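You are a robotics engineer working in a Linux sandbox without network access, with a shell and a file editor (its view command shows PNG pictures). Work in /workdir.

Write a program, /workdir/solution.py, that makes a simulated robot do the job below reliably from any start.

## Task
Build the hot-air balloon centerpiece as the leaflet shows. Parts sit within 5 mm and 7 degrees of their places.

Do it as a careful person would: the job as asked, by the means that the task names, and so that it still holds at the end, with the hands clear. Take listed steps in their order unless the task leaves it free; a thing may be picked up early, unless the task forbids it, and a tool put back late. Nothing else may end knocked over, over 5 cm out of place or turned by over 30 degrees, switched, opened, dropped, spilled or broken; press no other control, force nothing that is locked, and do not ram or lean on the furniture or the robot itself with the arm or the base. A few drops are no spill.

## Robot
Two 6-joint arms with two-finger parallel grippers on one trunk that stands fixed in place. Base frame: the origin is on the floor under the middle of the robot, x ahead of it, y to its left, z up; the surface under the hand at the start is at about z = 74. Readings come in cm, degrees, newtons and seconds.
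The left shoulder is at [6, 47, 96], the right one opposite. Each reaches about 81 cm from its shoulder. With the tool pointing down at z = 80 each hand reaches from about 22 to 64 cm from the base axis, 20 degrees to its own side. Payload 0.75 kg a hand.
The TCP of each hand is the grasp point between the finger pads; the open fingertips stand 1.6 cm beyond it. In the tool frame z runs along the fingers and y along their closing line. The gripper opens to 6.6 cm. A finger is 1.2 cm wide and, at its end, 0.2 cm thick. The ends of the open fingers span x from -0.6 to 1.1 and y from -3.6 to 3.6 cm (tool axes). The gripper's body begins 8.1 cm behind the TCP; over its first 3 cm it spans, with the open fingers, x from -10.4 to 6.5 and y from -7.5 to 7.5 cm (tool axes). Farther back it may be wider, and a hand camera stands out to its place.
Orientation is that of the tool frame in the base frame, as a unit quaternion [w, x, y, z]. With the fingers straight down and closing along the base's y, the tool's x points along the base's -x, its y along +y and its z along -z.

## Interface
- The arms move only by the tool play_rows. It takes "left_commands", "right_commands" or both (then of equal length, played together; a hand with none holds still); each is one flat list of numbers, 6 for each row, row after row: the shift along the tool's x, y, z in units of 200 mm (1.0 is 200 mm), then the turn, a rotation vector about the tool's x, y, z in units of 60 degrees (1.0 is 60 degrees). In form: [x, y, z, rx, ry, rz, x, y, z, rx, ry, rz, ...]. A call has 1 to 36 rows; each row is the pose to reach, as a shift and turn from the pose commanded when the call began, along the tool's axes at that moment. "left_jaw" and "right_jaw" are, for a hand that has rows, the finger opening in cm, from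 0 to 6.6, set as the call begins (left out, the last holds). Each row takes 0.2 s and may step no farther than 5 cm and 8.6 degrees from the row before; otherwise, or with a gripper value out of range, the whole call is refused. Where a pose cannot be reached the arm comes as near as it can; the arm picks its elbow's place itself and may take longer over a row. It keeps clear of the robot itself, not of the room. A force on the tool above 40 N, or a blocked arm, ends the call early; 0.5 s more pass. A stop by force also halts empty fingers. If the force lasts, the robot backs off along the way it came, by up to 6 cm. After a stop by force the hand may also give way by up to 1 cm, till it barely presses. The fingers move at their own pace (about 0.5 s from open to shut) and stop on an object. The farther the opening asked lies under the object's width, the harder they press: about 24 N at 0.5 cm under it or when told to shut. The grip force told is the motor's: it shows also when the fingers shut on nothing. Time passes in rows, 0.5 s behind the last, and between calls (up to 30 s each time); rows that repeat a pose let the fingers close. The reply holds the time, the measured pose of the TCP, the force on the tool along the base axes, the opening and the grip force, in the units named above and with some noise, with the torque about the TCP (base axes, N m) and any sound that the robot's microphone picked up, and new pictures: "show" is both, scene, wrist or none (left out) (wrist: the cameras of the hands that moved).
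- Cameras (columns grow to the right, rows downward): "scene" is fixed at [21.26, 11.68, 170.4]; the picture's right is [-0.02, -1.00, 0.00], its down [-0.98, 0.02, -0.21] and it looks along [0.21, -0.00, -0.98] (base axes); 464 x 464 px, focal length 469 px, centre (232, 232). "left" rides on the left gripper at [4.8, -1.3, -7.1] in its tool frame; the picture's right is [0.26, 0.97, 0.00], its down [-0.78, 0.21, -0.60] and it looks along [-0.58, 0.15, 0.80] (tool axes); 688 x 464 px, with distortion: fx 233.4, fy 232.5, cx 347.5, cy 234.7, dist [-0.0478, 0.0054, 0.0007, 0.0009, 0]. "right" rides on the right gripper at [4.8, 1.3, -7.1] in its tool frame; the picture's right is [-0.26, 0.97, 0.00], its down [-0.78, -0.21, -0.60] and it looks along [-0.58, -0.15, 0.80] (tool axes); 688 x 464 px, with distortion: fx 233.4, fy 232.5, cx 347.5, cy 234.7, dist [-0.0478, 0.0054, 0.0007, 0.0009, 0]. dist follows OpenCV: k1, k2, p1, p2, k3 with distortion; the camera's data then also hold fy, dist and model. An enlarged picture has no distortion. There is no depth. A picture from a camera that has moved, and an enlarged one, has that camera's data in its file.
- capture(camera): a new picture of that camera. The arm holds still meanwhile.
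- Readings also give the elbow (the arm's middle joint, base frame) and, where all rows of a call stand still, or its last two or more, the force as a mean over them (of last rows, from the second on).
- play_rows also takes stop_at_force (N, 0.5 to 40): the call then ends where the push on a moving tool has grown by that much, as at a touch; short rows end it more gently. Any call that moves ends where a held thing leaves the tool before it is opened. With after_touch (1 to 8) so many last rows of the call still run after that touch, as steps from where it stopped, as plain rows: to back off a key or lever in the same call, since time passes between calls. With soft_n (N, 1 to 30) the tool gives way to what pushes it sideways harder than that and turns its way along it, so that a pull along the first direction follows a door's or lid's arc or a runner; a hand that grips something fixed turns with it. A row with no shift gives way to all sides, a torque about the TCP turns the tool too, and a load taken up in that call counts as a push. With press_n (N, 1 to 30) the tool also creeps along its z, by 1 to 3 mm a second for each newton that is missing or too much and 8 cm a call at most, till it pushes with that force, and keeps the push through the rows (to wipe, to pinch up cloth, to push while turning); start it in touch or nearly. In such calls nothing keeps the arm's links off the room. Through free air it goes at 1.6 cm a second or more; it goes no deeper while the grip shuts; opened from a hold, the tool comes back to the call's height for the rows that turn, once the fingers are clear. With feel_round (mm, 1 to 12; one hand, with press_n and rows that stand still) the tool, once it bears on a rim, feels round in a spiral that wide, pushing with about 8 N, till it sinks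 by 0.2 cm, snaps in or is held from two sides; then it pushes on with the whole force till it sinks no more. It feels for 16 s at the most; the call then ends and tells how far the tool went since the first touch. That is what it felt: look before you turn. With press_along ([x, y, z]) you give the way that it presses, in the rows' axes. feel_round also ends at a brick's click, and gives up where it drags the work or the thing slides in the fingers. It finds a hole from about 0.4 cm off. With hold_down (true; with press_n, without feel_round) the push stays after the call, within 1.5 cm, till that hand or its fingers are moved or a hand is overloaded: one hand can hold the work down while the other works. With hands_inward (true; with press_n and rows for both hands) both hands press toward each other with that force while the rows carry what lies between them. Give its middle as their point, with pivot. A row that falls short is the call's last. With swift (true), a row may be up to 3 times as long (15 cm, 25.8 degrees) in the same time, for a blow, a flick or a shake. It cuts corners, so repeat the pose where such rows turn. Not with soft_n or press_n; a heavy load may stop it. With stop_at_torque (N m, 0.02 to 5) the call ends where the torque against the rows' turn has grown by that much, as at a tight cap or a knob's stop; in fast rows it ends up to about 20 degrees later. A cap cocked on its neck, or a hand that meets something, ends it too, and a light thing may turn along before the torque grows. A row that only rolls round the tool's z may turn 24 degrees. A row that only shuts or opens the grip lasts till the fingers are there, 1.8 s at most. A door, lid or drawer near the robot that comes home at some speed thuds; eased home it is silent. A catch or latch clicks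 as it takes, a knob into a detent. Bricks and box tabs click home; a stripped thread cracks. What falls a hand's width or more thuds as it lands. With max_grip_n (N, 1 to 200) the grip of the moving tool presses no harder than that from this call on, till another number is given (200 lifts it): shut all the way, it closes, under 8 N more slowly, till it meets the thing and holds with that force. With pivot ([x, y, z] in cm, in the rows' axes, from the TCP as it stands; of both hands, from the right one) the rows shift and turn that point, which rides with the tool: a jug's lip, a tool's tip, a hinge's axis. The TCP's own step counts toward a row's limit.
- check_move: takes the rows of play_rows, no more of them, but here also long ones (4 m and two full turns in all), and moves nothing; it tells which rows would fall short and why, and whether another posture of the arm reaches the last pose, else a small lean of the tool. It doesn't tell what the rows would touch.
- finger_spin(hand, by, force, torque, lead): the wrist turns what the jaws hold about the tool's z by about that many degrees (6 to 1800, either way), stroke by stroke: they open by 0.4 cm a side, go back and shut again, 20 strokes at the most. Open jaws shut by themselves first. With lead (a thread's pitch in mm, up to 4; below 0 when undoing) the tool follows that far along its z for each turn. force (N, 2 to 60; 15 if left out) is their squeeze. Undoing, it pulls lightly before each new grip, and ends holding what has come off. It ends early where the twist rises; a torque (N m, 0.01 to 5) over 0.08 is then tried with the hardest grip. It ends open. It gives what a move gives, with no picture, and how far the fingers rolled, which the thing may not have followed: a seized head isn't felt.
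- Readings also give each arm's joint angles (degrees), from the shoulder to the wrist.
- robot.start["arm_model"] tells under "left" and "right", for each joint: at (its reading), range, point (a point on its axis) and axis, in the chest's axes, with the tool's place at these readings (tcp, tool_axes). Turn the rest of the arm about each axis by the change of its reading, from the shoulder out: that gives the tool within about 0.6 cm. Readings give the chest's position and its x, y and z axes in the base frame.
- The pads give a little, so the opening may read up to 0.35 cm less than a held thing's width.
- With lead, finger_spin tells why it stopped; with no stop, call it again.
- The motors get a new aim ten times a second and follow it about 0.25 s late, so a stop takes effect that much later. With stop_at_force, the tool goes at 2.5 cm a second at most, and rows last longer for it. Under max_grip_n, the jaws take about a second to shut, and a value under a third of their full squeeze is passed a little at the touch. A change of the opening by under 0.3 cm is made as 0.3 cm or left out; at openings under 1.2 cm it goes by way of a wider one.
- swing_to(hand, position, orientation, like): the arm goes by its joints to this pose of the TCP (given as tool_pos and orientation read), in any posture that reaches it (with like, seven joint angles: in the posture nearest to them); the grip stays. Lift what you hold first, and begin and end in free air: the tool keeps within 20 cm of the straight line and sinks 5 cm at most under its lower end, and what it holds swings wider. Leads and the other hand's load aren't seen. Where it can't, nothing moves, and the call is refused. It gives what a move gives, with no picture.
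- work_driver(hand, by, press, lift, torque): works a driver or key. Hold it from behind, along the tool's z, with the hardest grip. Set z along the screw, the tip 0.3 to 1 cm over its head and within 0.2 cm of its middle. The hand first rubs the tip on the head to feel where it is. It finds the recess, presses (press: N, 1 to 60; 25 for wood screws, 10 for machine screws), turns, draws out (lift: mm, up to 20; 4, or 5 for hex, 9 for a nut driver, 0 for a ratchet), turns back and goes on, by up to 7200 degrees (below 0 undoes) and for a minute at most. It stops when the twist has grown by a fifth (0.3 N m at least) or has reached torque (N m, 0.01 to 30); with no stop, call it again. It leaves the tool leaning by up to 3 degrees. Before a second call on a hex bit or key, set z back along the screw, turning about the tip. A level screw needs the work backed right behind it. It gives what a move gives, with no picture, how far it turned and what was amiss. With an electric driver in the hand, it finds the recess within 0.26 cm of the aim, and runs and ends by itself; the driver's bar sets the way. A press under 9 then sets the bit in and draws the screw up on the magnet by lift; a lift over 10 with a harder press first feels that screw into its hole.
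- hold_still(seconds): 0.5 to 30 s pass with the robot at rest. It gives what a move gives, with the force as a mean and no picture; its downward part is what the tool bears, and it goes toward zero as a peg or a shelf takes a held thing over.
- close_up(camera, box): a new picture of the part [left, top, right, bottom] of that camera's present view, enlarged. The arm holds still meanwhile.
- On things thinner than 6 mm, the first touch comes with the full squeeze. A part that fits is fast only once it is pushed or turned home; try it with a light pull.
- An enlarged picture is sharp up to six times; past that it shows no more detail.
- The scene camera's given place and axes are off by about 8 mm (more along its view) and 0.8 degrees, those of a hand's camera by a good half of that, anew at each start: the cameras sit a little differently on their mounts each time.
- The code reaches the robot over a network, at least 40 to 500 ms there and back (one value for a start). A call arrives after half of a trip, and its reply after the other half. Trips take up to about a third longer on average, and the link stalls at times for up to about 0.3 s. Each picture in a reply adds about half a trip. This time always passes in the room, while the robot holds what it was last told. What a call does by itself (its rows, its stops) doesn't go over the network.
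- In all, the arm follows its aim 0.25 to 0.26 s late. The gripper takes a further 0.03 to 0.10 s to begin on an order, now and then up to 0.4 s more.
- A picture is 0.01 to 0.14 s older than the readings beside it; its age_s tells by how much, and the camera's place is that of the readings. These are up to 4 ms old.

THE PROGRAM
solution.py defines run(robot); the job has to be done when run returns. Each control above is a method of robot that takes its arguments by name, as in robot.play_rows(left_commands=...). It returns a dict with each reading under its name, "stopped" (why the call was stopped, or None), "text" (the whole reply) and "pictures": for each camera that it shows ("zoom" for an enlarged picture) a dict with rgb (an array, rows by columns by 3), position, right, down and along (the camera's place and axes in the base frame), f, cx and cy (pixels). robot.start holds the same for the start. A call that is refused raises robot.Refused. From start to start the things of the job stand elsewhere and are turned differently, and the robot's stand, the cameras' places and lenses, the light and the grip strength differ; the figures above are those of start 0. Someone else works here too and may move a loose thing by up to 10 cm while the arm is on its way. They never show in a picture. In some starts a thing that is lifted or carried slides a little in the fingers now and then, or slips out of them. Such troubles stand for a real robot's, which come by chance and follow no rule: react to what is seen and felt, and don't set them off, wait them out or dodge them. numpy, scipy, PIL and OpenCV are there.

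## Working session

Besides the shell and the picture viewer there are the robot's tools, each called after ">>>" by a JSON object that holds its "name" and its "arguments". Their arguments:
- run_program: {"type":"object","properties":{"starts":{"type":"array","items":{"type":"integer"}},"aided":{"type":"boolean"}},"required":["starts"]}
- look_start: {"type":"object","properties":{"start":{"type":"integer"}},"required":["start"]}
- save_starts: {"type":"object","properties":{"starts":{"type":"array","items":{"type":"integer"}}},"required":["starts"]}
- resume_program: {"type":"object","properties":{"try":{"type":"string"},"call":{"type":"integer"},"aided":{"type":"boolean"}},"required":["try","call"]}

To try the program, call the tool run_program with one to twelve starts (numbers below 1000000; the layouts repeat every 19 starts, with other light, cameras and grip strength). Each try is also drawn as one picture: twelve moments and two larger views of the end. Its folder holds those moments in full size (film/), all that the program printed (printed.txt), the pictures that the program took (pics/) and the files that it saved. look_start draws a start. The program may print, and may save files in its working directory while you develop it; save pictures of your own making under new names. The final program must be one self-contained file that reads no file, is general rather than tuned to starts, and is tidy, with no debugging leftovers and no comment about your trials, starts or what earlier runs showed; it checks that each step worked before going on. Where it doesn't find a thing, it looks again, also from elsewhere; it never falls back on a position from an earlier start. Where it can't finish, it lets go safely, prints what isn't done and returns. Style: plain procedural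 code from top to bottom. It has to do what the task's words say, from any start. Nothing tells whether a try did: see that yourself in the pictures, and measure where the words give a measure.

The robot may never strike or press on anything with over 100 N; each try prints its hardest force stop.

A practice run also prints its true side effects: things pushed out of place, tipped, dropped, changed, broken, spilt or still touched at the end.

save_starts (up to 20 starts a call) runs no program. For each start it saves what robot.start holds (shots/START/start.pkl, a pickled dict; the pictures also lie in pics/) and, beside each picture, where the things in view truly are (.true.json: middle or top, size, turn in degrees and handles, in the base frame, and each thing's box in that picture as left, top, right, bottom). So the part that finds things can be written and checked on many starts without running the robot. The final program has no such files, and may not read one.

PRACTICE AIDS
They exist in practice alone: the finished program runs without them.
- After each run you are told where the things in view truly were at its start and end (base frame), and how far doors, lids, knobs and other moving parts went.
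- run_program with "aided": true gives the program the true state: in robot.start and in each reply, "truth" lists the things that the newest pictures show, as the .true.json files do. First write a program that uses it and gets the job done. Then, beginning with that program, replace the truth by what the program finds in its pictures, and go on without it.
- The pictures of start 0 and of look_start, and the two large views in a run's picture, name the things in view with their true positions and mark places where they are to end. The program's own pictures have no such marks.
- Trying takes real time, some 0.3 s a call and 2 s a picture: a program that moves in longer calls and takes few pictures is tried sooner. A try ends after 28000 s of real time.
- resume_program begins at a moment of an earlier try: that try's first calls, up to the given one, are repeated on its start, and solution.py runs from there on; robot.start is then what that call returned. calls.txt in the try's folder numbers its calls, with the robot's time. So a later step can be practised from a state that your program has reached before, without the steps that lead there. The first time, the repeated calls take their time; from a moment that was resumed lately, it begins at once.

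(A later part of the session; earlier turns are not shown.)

>>> {"name": "run_program", "arguments": {"starts": [300,301,302,303,304,305,306,307,308,309,310,311], "aided": false}}

```text
start 300: the program ran to its end; ended at 1092 s after 468 calls; force stops 0; side effects: none; picture: runs/042_start300/film.png
truly, at the start (base frame, cm): wooden balloon basket middle [42.4, 2.6, 76.0], turned 9.0 degrees; yellow mint cup middle [58.0, 28.0, 75.7], turned -167.0 degrees; wide blue straw middle [38.9, 26.6, 79.4], turned -90.0 degrees; wide blue straw middle [44.1, 26.6, 79.4], turned -90.0 degrees; wide blue straw middle [38.9, 21.4, 79.4], turned -90.0 degrees; wide blue straw middle [44.1, 21.4, 79.4], turned -90.0 degrees; white balloon collar middle [35.5, -26.1, 74.9], turned 8.0 degrees; striped paper balloon middle [48.0, -17.5, 81.3], turned -90.0 degrees; gold star topper middle [52.5, 19.8, 77.4], turned -90.0 degrees; small chalkboard middle [52.5, 13.2, 77.9], turned -90.0 degrees
truly, at the end (base frame, cm): wooden balloon basket middle [33.8, 0.6, 76.0], turned -30.0 degrees; yellow mint cup middle [34.7, 2.3, 77.9], turned 168.0 degrees; wide blue straw middle [33.7, 6.0, 79.8], turned -99.0 degrees; wide blue straw middle [38.5, 3.2, 79.8], turned -125.0 degrees; wide blue straw middle [30.9, 1.2, 79.8], turned -113.0 degrees; wide blue straw middle [35.7, -1.6, 79.8], turned -98.0 degrees; white balloon collar middle [34.7, 2.2, 84.6], turned 59.0 degrees; striped paper balloon middle [34.8, 2.2, 90.9], turned -31.0 degrees; gold star topper middle [34.8, 2.2, 98.7], turned -31.0 degrees; small chalkboard middle [31.4, -3.4, 77.7], turned -30.0 degrees
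The centerpiece is built.

start 301: the program ran to its end; ended at 1280 s after 445 calls; force stops 0; side effects: none; picture: runs/042_start301/film.png
truly, at the start (base frame, cm): wooden balloon basket middle [35.6, -2.0, 76.0], turned -51.0 degrees; yellow mint cup middle [49.4, 4.0, 75.7], turned -139.0 degrees; wide blue straw middle [38.9, 26.6, 79.4], turned -90.0 degrees; wide blue straw middle [44.1, 26.6, 79.4], turned -90.0 degrees; wide blue straw middle [38.9, 21.4, 79.4], turned -90.0 degrees; wide blue straw middle [44.1, 21.4, 79.4], turned -90.0 degrees; white balloon collar middle [36.4, -21.1, 74.9], turned -167.0 degrees; striped paper balloon middle [48.0, -17.5, 81.3], turned -90.0 degrees; gold star topper middle [52.5, 19.8, 77.4], turned -90.0 degrees; small chalkboard middle [52.5, 13.2, 77.9], turned -90.0 degrees; leaflet middle [69.3, -10.7, 87.3], turned -105.0 degrees
truly, at the end (base frame, cm): wooden balloon basket middle [33.4, -0.1, 76.0], turned -31.0 degrees; yellow mint cup middle [34.3, 1.5, 77.9], turned -152.0 degrees; wide blue straw middle [33.3, 5.3, 79.8], turned -125.0 degrees; wide blue straw middle [38.1, 2.4, 79.8], turned -125.0 degrees; wide blue straw middle [30.5, 0.4, 79.8], turned -98.0 degrees; wide blue straw middle [35.3, -2.4, 79.8], turned -99.0 degrees; white balloon collar middle [34.3, 1.4, 84.6], turned 149.0 degrees; striped paper balloon middle [34.4, 1.5, 90.9], turned -32.0 degrees; gold star topper middle [34.3, 1.5, 98.7], turned -31.0 degrees; small chalkboard middle [31.0, -4.2, 77.7], turned -31.0 degrees; pink cart wheel middle [29.5, -49.3, 79.1], turned -90.0 degrees; white scalloped rail middle [35.5, -54.5, 76.5], turned -90.0 degrees
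The centerpiece is built.

start 302: the program ran to its end; ended at 1321 s after 477 calls; force stops 0; side effects: none; picture: runs/042_start302/film.png
truly, at the start (base frame, cm): wooden balloon basket middle [50.3, 4.2, 76.0], turned -45.0 degrees; yellow mint cup middle [48.5, 16.0, 75.7], turned 67.0 degrees; wide blue straw middle [43.9, 31.6, 79.4], turned -90.0 degrees; wide blue straw middle [49.1, 31.6, 79.4], turned -90.0 degrees; wide blue straw middle [43.9, 26.4, 79.4], turned -90.0 degrees; wide blue straw middle [49.1, 26.4, 79.4], turned -90.0 degrees; white balloon collar middle [33.3, -0.5, 74.9], turned 16.0 degrees; striped paper balloon middle [53.0, -12.5, 81.3], turned -90.0 degrees; gold star topper middle [57.5, 24.8, 77.4], turned -90.0 degrees; small chalkboard middle [57.5, 18.2, 77.9], turned -90.0 degrees; leaflet middle [74.7, 13.8, 87.3], turned -77.0 degrees
truly, at the end (base frame, cm): wooden balloon basket middle [33.7, 0.6, 76.0], turned -30.0 degrees; yellow mint cup middle [34.5, 2.2, 77.9], turned 53.0 degrees; wide blue straw middle [33.6, 6.1, 79.8], turned -124.0 degrees; wide blue straw middle [38.5, 3.2, 79.8], turned -125.0 degrees; wide blue straw middle [30.8, 1.2, 79.8], turned -116.0 degrees; wide blue straw middle [35.7, -1.6, 79.8], turned -125.0 degrees; white balloon collar middle [34.7, 2.2, 84.6], turned 150.0 degrees; striped paper balloon middle [34.7, 2.2, 90.9], turned -30.0 degrees; gold star topper middle [34.8, 2.3, 98.7], turned -30.0 degrees; small chalkboard middle [31.4, -3.4, 77.7], turned -30.0 degrees
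The centerpiece is built.

start 303: the program ran to its end; ended at 1236 s after 509 calls; force stops 0; side effects: none; picture: runs/042_start303/film.png
truly, at the start (base frame, cm): wooden balloon basket middle [51.7, 3.4, 76.0], turned 111.0 degrees; yellow mint cup middle [44.7, 16.6, 75.7], turned -17.0 degrees; wide blue straw middle [43.9, 31.6, 79.4], turned -90.0 degrees; wide blue straw middle [49.1, 31.6, 79.4], turned -90.0 degrees; wide blue straw middle [43.9, 26.4, 79.4], turned -90.0 degrees; wide blue straw middle [49.1, 26.4, 79.4], turned -90.0 degrees; white balloon collar middle [34.8, -11.9, 74.9], turned 150.0 degrees; striped paper balloon middle [53.0, -12.5, 81.3], turned -90.0 degrees; gold star topper middle [57.5, 24.8, 77.4], turned -90.0 degrees; small chalkboard middle [57.5, 18.2, 77.9], turned -90.0 degrees; pink cart wheel middle [34.5, -44.3, 79.1], turned -90.0 degrees
truly, at the end (base frame, cm): wooden balloon basket middle [32.4, 1.5, 76.0], turned -27.0 degrees; yellow mint cup middle [33.2, 3.1, 77.9], turned -38.0 degrees; wide blue straw middle [32.0, 6.9, 79.8], turned -134.0 degrees; wide blue straw middle [37.0, 4.4, 79.8], turned -143.0 degrees; wide blue straw middle [29.5, 2.0, 79.8], turned -116.0 degrees; wide blue straw middle [34.4, -0.6, 79.8], turned -118.0 degrees; white balloon collar middle [33.3, 3.2, 84.6], turned 153.0 degrees; striped paper balloon middle [33.3, 3.1, 90.9], turned -28.0 degrees; gold star topper middle [33.3, 3.1, 98.7], turned -27.0 degrees; small chalkboard middle [30.3, -2.6, 77.7], turned -27.0 degrees; pink cart wheel middle [34.5, -44.3, 79.1], turned -90.0 degrees; white scalloped rail middle [40.5, -49.5, 76.5], turned -90.0 degrees; pink cart wheel middle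 [34.5, -54.7, 79.1], turned -90.0 degrees
The centerpiece is built.

start 304: the program ran to its end; ended at 1166 s after 473 calls; force stops 0; side effects: none; picture: runs/042_start304/film.png
truly, at the start (base frame, cm): wooden balloon basket middle [34.8, 10.7, 76.0], turned 6.0 degrees; yellow mint cup middle [33.8, 30.9, 75.7], turned 61.0 degrees; wide blue straw middle [43.9, 31.6, 79.4], turned -90.0 degrees; wide blue straw middle [49.1, 31.6, 79.4], turned -90.0 degrees; wide blue straw middle [43.9, 26.4, 79.4], turned -90.0 degrees; wide blue straw middle [49.1, 26.4, 79.4], turned -90.0 degrees; white balloon collar middle [48.8, 0.2, 74.9], turned 168.0 degrees; striped paper balloon middle [53.0, -12.5, 81.3], turned -90.0 degrees; gold star topper middle [57.5, 24.8, 77.4], turned -90.0 degrees; small chalkboard middle [57.5, 18.2, 77.9], turned -90.0 degrees
truly, at the end (base frame, cm): wooden balloon basket middle [33.9, -1.0, 76.0], turned -30.0 degrees; yellow mint cup middle [34.8, 0.6, 77.9], turned 42.0 degrees; wide blue straw middle [33.8, 4.4, 79.8], turned -131.0 degrees; wide blue straw middle [38.6, 1.6, 79.8], turned -124.0 degrees; wide blue straw middle [31.0, -0.4, 79.8], turned -125.0 degrees; wide blue straw middle [35.8, -3.3, 79.8], turned -128.0 degrees; white balloon collar middle [34.8, 0.6, 84.6], turned 150.0 degrees; striped paper balloon middle [34.9, 0.6, 90.9], turned -31.0 degrees; gold star topper middle [34.9, 0.6, 98.7], turned -30.0 degrees; small chalkboard middle [31.6, -5.1, 77.7], turned -31.0 degrees
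The centerpiece is built.

start 305: the program ran to its end; ended at 1185 s after 482 calls; force stops 0; side effects: none; picture: runs/042_start305/film.png
truly, at the start (base frame, cm): wooden balloon basket middle [51.8, -1.3, 76.0], turned 145.0 degrees; yellow mint cup middle [37.8, -8.0, 75.7], turned -119.0 degrees; wide blue straw middle [38.9, 26.6, 79.4], turned -90.0 degrees; wide blue straw middle [44.1, 26.6, 79.4], turned -90.0 degrees; wide blue straw middle [38.9, 21.4, 79.4], turned -90.0 degrees; wide blue straw middle [44.1, 21.4, 79.4], turned -90.0 degrees; white balloon collar middle [30.7, 12.3, 74.9], turned 131.0 degrees; striped paper balloon middle [48.0, -17.5, 81.3], turned -90.0 degrees; gold star topper middle [52.5, 19.8, 77.4], turned -90.0 degrees; small chalkboard middle [52.5, 13.2, 77.9], turned -90.0 degrees; leaflet middle [71.0, -0.3, 87.3], turned -91.0 degrees
truly, at the end (base frame, cm): wooden balloon basket middle [33.5, 0.4, 76.0], turned -31.0 degrees; yellow mint cup middle [34.5, 2.1, 77.9], turned -144.0 degrees; wide blue straw middle [33.5, 5.8, 79.8], turned -125.0 degrees; wide blue straw middle [38.3, 2.9, 79.8], turned -126.0 degrees; wide blue straw middle [30.6, 1.0, 79.8], turned -97.0 degrees; wide blue straw middle [35.4, -1.9, 79.8], turned -97.0 degrees; white balloon collar middle [34.5, 2.0, 84.6], turned 149.0 degrees; striped paper balloon middle [34.5, 2.0, 90.9], turned -31.0 degrees; gold star topper middle [34.5, 2.0, 98.7], turned -31.0 degrees; small chalkboard middle [31.2, -3.6, 77.7], turned -31.0 degrees
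The centerpiece is built.

start 306: the program ran to its end; ended at 1212 s after 460 calls; force stops 0; side effects: none; picture: runs/042_start306/film.png
truly, at the start (base frame, cm): wooden balloon basket middle [32.9, 8.5, 76.0], turned 166.0 degrees; yellow mint cup middle [51.7, 30.6, 75.7], turned 6.0 degrees; wide blue straw middle [38.9, 26.6, 79.4], turned -90.0 degrees; wide blue straw middle [44.1, 26.6, 79.4], turned -90.0 degrees; wide blue straw middle [38.9, 21.4, 79.4], turned -90.0 degrees; wide blue straw middle [44.1, 21.4, 79.4], turned -90.0 degrees; white balloon collar middle [47.7, 0.2, 74.9], turned 138.0 degrees; striped paper balloon middle [48.0, -17.5, 81.3], turned -90.0 degrees; gold star topper middle [52.5, 19.8, 77.4], turned -90.0 degrees; small chalkboard middle [52.5, 13.2, 77.9], turned -90.0 degrees; leaflet middle [74.0, 11.3, 87.3], turned -93.0 degrees
truly, at the end (base frame, cm): wooden balloon basket middle [33.4, 0.7, 76.0], turned -30.0 degrees; yellow mint cup middle [34.4, 2.3, 77.9], turned -2.0 degrees; wide blue straw middle [33.3, 6.1, 79.8], turned -98.0 degrees; wide blue straw middle [38.2, 3.3, 79.8], turned -125.0 degrees; wide blue straw middle [30.5, 1.3, 79.8], turned -115.0 degrees; wide blue straw middle [35.4, -1.6, 79.8], turned -98.0 degrees; white balloon collar middle [34.4, 2.3, 84.6], turned 150.0 degrees; striped paper balloon middle [34.4, 2.3, 90.9], turned -31.0 degrees; gold star topper middle [34.5, 2.3, 98.7], turned -30.0 degrees; small chalkboard middle [31.1, -3.3, 77.7], turned -30.0 degrees
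The centerpiece is built.

start 307: the program ran to its end; ended at 1353 s after 526 calls; force stops 0; side effects: none; picture: runs/042_start307/film.png
truly, at the start (base frame, cm): wooden balloon basket middle [40.9, 12.9, 76.0], turned 53.0 degrees; yellow mint cup middle [35.3, 32.7, 75.7], turned 68.0 degrees; wide blue straw middle [43.9, 31.6, 79.4], turned -90.0 degrees; wide blue straw middle [49.1, 31.6, 79.4], turned -90.0 degrees; wide blue straw middle [43.9, 26.4, 79.4], turned -90.0 degrees; wide blue straw middle [49.1, 26.4, 79.4], turned -90.0 degrees; white balloon collar middle [40.0, -7.9, 74.9], turned -129.0 degrees; striped paper balloon middle [53.0, -12.5, 81.3], turned -90.0 degrees; gold star topper middle [57.5, 24.8, 77.4], turned -90.0 degrees; small chalkboard middle [57.5, 18.2, 77.9], turned -90.0 degrees
truly, at the end (base frame, cm): wooden balloon basket middle [32.4, 0.2, 76.0], turned -29.0 degrees; yellow mint cup middle [33.3, 1.8, 77.9], turned 17.0 degrees; wide blue straw middle [32.1, 5.6, 79.8], turned -134.0 degrees; wide blue straw middle [37.0, 2.9, 79.8], turned -123.0 degrees; wide blue straw middle [29.4, 0.7, 79.8], turned -146.0 degrees; wide blue straw middle [34.4, -2.0, 79.8], turned -149.0 degrees; white balloon collar middle [33.3, 1.8, 84.6], turned -29.0 degrees; striped paper balloon middle [33.3, 1.8, 90.9], turned -28.0 degrees; gold star topper middle [33.3, 1.8, 98.7], turned -30.0 degrees; small chalkboard middle [30.2, -3.9, 77.7], turned -28.0 degrees; pink cart wheel middle [34.5, -44.3, 79.1], turned -90.0 degrees; white scalloped rail middle [40.5, -49.5, 76.5], turned -90.0 degrees
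The centerpiece is built.

start 308: the program ran to its end; ended at 1237 s after 459 calls; force stops 0; side effects: none; picture: runs/042_start308/film.png
truly, at the start (base frame, cm): wooden balloon basket middle [35.7, 8.7, 76.0], turned 97.0 degrees; yellow mint cup middle [47.8, 0.3, 75.7], turned -152.0 degrees; wide blue straw middle [38.9, 26.6, 79.4], turned -90.0 degrees; wide blue straw middle [44.1, 26.6, 79.4], turned -90.0 degrees; wide blue straw middle [38.9, 21.4, 79.4], turned -90.0 degrees; wide blue straw middle [44.1, 21.4, 79.4], turned -90.0 degrees; white balloon collar middle [34.0, -27.5, 74.9], turned 76.0 degrees; striped paper balloon middle [48.0, -17.5, 81.3], turned -90.0 degrees; gold star topper middle [52.5, 19.8, 77.4], turned -90.0 degrees; small chalkboard middle [52.5, 13.2, 77.9], turned -90.0 degrees; leaflet middle [72.9, 3.0, 87.3], turned -93.0 degrees
truly, at the end (base frame, cm): wooden balloon basket middle [33.6, 0.4, 76.0], turned -29.0 degrees; yellow mint cup middle [34.5, 2.1, 77.9], turned -165.0 degrees; wide blue straw middle [33.3, 5.8, 79.8], turned -117.0 degrees; wide blue straw middle [38.3, 3.1, 79.8], turned -95.0 degrees; wide blue straw middle [30.6, 0.9, 79.8], turned -113.0 degrees; wide blue straw middle [35.6, -1.8, 79.8], turned -118.0 degrees; white balloon collar middle [34.5, 2.0, 84.6], turned 61.0 degrees; striped paper balloon middle [34.5, 2.0, 90.9], turned -29.0 degrees; gold star topper middle [34.6, 2.0, 98.7], turned -28.0 degrees; small chalkboard middle [31.4, -3.7, 77.7], turned -29.0 degrees; pink cart wheel middle [29.5, -49.3, 79.1], turned -90.0 degrees; white cart upright middle [48.0, -50.0, 81.7], turned -90.0 degrees; white scalloped rail middle [35.5,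 -54.5, 76.5], turned -90.0 degrees
The centerpiece is built.

start 309: the program ran to its end; ended at 1302 s after 452 calls; force stops 0; side effects: none; picture: runs/042_start309/film.png
truly, at the start (base frame, cm): wooden balloon basket middle [35.8, 3.2, 76.0], turned -99.0 degrees; yellow mint cup middle [58.8, 18.6, 75.7], turned 1.0 degrees; wide blue straw middle [38.9, 26.6, 79.4], turned -90.0 degrees; wide blue straw middle [44.1, 26.6, 79.4], turned -90.0 degrees; wide blue straw middle [38.9, 21.4, 79.4], turned -90.0 degrees; wide blue straw middle [44.1, 21.4, 79.4], turned -90.0 degrees; white balloon collar middle [35.2, -24.0, 74.9], turned -129.0 degrees; striped paper balloon middle [48.0, -17.5, 81.3], turned -90.0 degrees; gold star topper middle [52.5, 19.8, 77.4], turned -90.0 degrees; small chalkboard middle [52.5, 13.2, 77.9], turned -90.0 degrees
truly, at the end (base frame, cm): wooden balloon basket middle [33.4, 0.0, 76.0], turned -30.0 degrees; yellow mint cup middle [34.4, 1.5, 77.9], turned -17.0 degrees; wide blue straw middle [33.3, 5.4, 79.8], turned -140.0 degrees; wide blue straw middle [38.2, 2.6, 79.8], turned -124.0 degrees; wide blue straw middle [30.5, 0.6, 79.8], turned -89.0 degrees; wide blue straw middle [35.4, -2.2, 79.8], turned -97.0 degrees; white balloon collar middle [34.4, 1.6, 84.6], turned -120.0 degrees; striped paper balloon middle [34.4, 1.6, 90.9], turned -31.0 degrees; gold star topper middle [34.4, 1.6, 98.7], turned -30.0 degrees; small chalkboard middle [31.1, -4.0, 77.7], turned -30.0 degrees; pink cart wheel middle [29.5, -49.3, 79.1], turned -90.0 degrees; white cart upright middle [48.0, -50.0, 81.7], turned -90.0 degrees
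The centerpiece is built.

start 310: the program ran to its end; ended at 1274 s after 480 calls; force stops 0; side effects: none; picture: runs/042_start310/film.png
truly, at the start (base frame, cm): wooden balloon basket middle [39.3, 10.9, 76.0], turned 96.0 degrees; yellow mint cup middle [45.0, 22.2, 75.7], turned -169.0 degrees; wide blue straw middle [38.9, 36.6, 79.4], turned -90.0 degrees; wide blue straw middle [44.1, 36.6, 79.4], turned -90.0 degrees; wide blue straw middle [38.9, 31.4, 79.4], turned -90.0 degrees; wide blue straw middle [44.1, 31.4, 79.4], turned -90.0 degrees; white balloon collar middle [32.1, -6.6, 74.9], turned 143.0 degrees; striped paper balloon middle [48.0, -7.5, 81.3], turned -90.0 degrees; gold star topper middle [52.5, 29.8, 77.4], turned -90.0 degrees; small chalkboard middle [52.5, 23.2, 77.9], turned -90.0 degrees; leaflet middle [69.2, 15.5, 87.3], turned -104.0 degrees
truly, at the end (base frame, cm): wooden balloon basket middle [33.7, 0.6, 76.0], turned -31.0 degrees; yellow mint cup middle [34.6, 2.3, 77.9], turned 178.0 degrees; wide blue straw middle [33.7, 6.0, 79.8], turned -126.0 degrees; wide blue straw middle [38.5, 3.1, 79.8], turned -126.0 degrees; wide blue straw middle [30.8, 1.2, 79.8], turned -145.0 degrees; wide blue straw middle [35.6, -1.7, 79.8], turned -144.0 degrees; white balloon collar middle [34.6, 2.2, 84.6], turned 149.0 degrees; striped paper balloon middle [34.6, 2.2, 90.9], turned -32.0 degrees; gold star topper middle [34.6, 2.3, 98.7], turned -31.0 degrees; small chalkboard middle [31.3, -3.4, 77.7], turned -31.0 degrees
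The centerpiece is built.

start 311: the program ran to its end; ended at 1183 s after 466 calls; force stops 0; side effects: none; picture: runs/042_start311/film.png
truly, at the start (base frame, cm): wooden balloon basket middle [47.2, 22.8, 76.0], turned 180.0 degrees; yellow mint cup middle [49.8, 5.6, 75.7], turned 157.0 degrees; wide blue straw middle [43.9, 36.6, 79.4], turned -90.0 degrees; wide blue straw middle [49.1, 36.6, 79.4], turned -90.0 degrees; wide blue straw middle [43.9, 31.4, 79.4], turned -90.0 degrees; wide blue straw middle [49.1, 31.4, 79.4], turned -90.0 degrees; white balloon collar middle [38.6, -6.3, 74.9], turned 114.0 degrees; striped paper balloon middle [53.0, -7.5, 81.3], turned -90.0 degrees; gold star topper middle [57.5, 29.8, 77.4], turned -90.0 degrees; small chalkboard middle [57.5, 23.2, 77.9], turned -90.0 degrees
truly, at the end (base frame, cm): wooden balloon basket middle [33.6, 4.4, 76.0], turned -29.0 degrees; yellow mint cup middle [34.5, 6.1, 77.9], turned 158.0 degrees; wide blue straw middle [33.4, 9.8, 79.8], turned -96.0 degrees; wide blue straw middle [38.3, 7.1, 79.8], turned 143.0 degrees; wide blue straw middle [30.7, 4.9, 79.8], turned -142.0 degrees; wide blue straw middle [35.6, 2.2, 79.8], turned -123.0 degrees; white balloon collar middle [34.5, 6.0, 84.6], turned 151.0 degrees; striped paper balloon middle [34.5, 6.0, 90.9], turned -28.0 degrees; gold star topper middle [34.5, 6.0, 98.7], turned -29.0 degrees; small chalkboard middle [31.4, 0.3, 77.7], turned -29.0 degrees; pink cart wheel middle [34.5, -39.3, 79.1], turned -90.0 degrees; white scalloped rail middle [40.5, -44.5, 76.5], turned -90.0 degrees; pink cart wheel middle [34.5, -49.7, 79.1], turned -90.0 degrees; white cart upright middle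 [53.0, -40.0, 81.7], turned -90.0 degrees; white scalloped rail middle [46.5, -44.5, 76.5], turned -90.0 degrees
The centerpiece is built.
```

```bash
cd /workdir; ls runs/042_start300 runs/042_start300/film; head -c 1500 runs/042_start300/calls.txt; echo; for d in runs/042_start*; do echo $d $(grep -ci "heard\|thud\|left the\|slip" $d/calls.txt) $(cat $d/printed.txt | head -3); done; sed -n 1,400p src/90_main.py
```

```text
runs/042_start300:
calls.txt
film
film.png
pics
printed.txt
solution.py

runs/042_start300/film:
00_0s.png
01_50s.png
02_81s.png
03_134s.png
04_174s.png
05_261s.png
06_337s.png
07_477s.png
08_602s.png
09_825s.png
10_971s.png
11_1092s.png
1 4.1 s play_rows
2 10.5 s play_rows
3 10.6 s close_up
4 11.9 s close_up
5 12.8 s close_up
6 14.5 s close_up
7 18.4 s close_up
8 19.5 s close_up
9 19.7 s close_up
10 20.1 s close_up
11 20.6 s close_up
12 25.5 s play_rows
13 25.6 s close_up
14 32.5 s play_rows
15 32.6 s close_up
16 42.1 s play_rows
17 43.9 s play_rows
18 44.0 s close_up
19 50.0 s play_rows
20 50.1 s close_up
21 57.0 s play_rows
22 57.0 s close_up
23 63.3 s play_rows
24 68.0 s play_rows
25 68.0 s close_up
26 73.6 s play_rows
27 73.6 s close_up
28 81.4 s play_rows
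29 83.0 s play_rows
30 83.1 s close_up
31 87.5 s play_rows
32 87.6 s close_up
33 92.0 s play_rows
34 92.1 s close_up
35 97.9 s play_rows
36 97.9 s close_up
37 102.5 s play_rows
38 109.3 s play_rows
39 109.4 s close_up
40 115.0 s play_rows
41 115.0 s close_up
42 119.2 s play_rows
43 119.2 s close_up
44 119.3 s close_up
45 119.6 s close_up
46 119.7 s close_up
47 120.1 s close_up
48 126.8 s play_rows
49 126.8 s close_up
50 129.0 s play_rows
51 130.4 s play_rows
52 131.7 s play_rows
53 134.1 s play_rows
54 135.5 s play_rows
55 136.8 s play_rows
56 138.2 s play_rows
57 138.3 s close_up
58 141.2 s play_rows
59 144.6 s play_rows
60 148.2 s play_rows
61 148.2 s close_up
62 151.5 s play_rows
63 152.9 s play_rows
64 154.5 s play_rows
65 157.2 s play_rows
66 160.7 s play_rows
67 160.8 s close_up
68 167.2 s play_rows
69 167.2 s close_up
70 167.4 s close_up
71 167.6 s close_up
72 174.4 s play_rows
73 174.4 s close_up
74 181.2 s play_rows
75 181.3 s close_up
76 188.
runs/042_start300 0 The centerpiece is built.
runs/042_start301 0 The centerpiece is built.
runs/042_start302 0 The centerpiece is built.
runs/042_start303 0 The centerpiece is built.
runs/042_start304 0 The centerpiece is built.
runs/042_start305 0 The centerpiece is built.
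runs/042_start306 0 The centerpiece is built.
runs/042_start307 0 The centerpiece is built.
runs/042_start308 0 The centerpiece is built.
runs/042_start309 0 The centerpiece is built.
runs/042_start310 0 The centerpiece is built.
runs/042_start311 0 The centerpiece is built.
# ---------------------------------------------------------------- the job

def begin(robot):
    names = ["basket", *[step[0] for step in STEPS], "straw stand", "sign stand", "balloon stand"]
    caution = np.array([(40, 0, 0, 40, 100, 16, 0), (-20, 0, 0, 20, 70, 10, 0)])  # kept out of till all is found
    job = {"robot": robot, "arms": {side: make_arm(robot.start, side) for side in SIDES},
           "things": {name: make_thing(name) for name in names},
           "room": [{"pose": pose((20, 0, TABLE)), "blocks": caution}],
           "lenses": robot.start["pictures"], "fixes": [], "scene error": np.zeros(3)}
    for side, arm in job["arms"].items():
        take_readings(arm, robot.start)
        arm["command"] = forward(arm, arm["q"])
        arm["camera"] = inv(arm["command"]) @ camera_pose(robot.start["pictures"][side])
    return job


def choose_front(job):
    """Of the balloon's six like sides, takes for its front the one that faces the same way as the signs."""
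    balloon, front = job["things"]["balloon"], yaw_of(job["things"]["sign stand"]["pose"])
    balloon["pose"] = min(twins(balloon, balloon["pose"]), key=lambda T: abs(wrap(yaw_of(T) - front)))
    balloon["period"] = 360


def prepare(job):
    survey(job)
    place_basket(job)
    for arm in job["arms"].values():
        study(job, arm, job["things"]["basket"],
              [(0, 15, 18, 0), (0, 10, 17, 80), (0, 10, 17, -80), (40, 35, 17, 0), (-40, 35, 17, 0), (0, 60, 17, 0)])
    place_basket(job)
    choose_front(job)


def stand_back(job):
    """Looks at the whole piece from both sides. Gives the names of the parts that seem to be out of place."""
    things, views = [job["things"][name] for name in ["basket"] + [step[0] for step in STEPS]], []
    points = np.vstack([outline(thing) for thing in things])[::8]
    park_both(job)
    for arm in job["arms"].values():
        if aim_camera(job, arm, points, bearing(arm, points[0]), 66, 33, 0, things):
            views.append(dict(zoom(job, arm, points), drift=np.array([0.3, 0.3, 0.3, 0.3, 0.3, 0.3])))
    bodies = [body(thing, (0.15, 0.15, 0.1, 0.5, 0.5, 1)) for thing in things]
    if not views:
        return []
    fit(job, views, bodies, 4)
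    return [each["thing"]["name"] for each in bodies if each["in view"] > 0.3 and each["share"] < 0.35]


def finish(job):
    """Checks the whole piece once more. The board and the star, which nothing covers, can be put in again."""
    doubtful = stand_back(job)
    for name, host_name, seat, depth in [step for step in STEPS if step[0] in doubtful]:
        thing, host = job["things"][name], job["things"][host_name]
        if not inspect(job, nearest_arm(job, thing["pose"][:3, 3]), thing, host, squared(job, host, seat)):
            thing["host"] = None
            if name in ("board", "star"):
                locate(job, thing)
                join(job, name, host_name, seat, depth)
    if doubtful:
        park_both(job)


def run(robot):
    job = begin(robot)
    try:
        prepare(job)
        for step in STEPS:
            join(job, *step)
        finish(job)
    except (Stuck, robot.Refused) as trouble:
        print("I have to stop:", trouble)
        for arm in job["arms"].values():
            if arm["load"]:
                set_down(job, arm)
        park_both(job)
    undone = [name for name, host, _, _ in STEPS if job["things"][name]["host"] != host]
    print("Not in place: " + ", ".join(undone) if undone else "The centerpiece is built.")
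```

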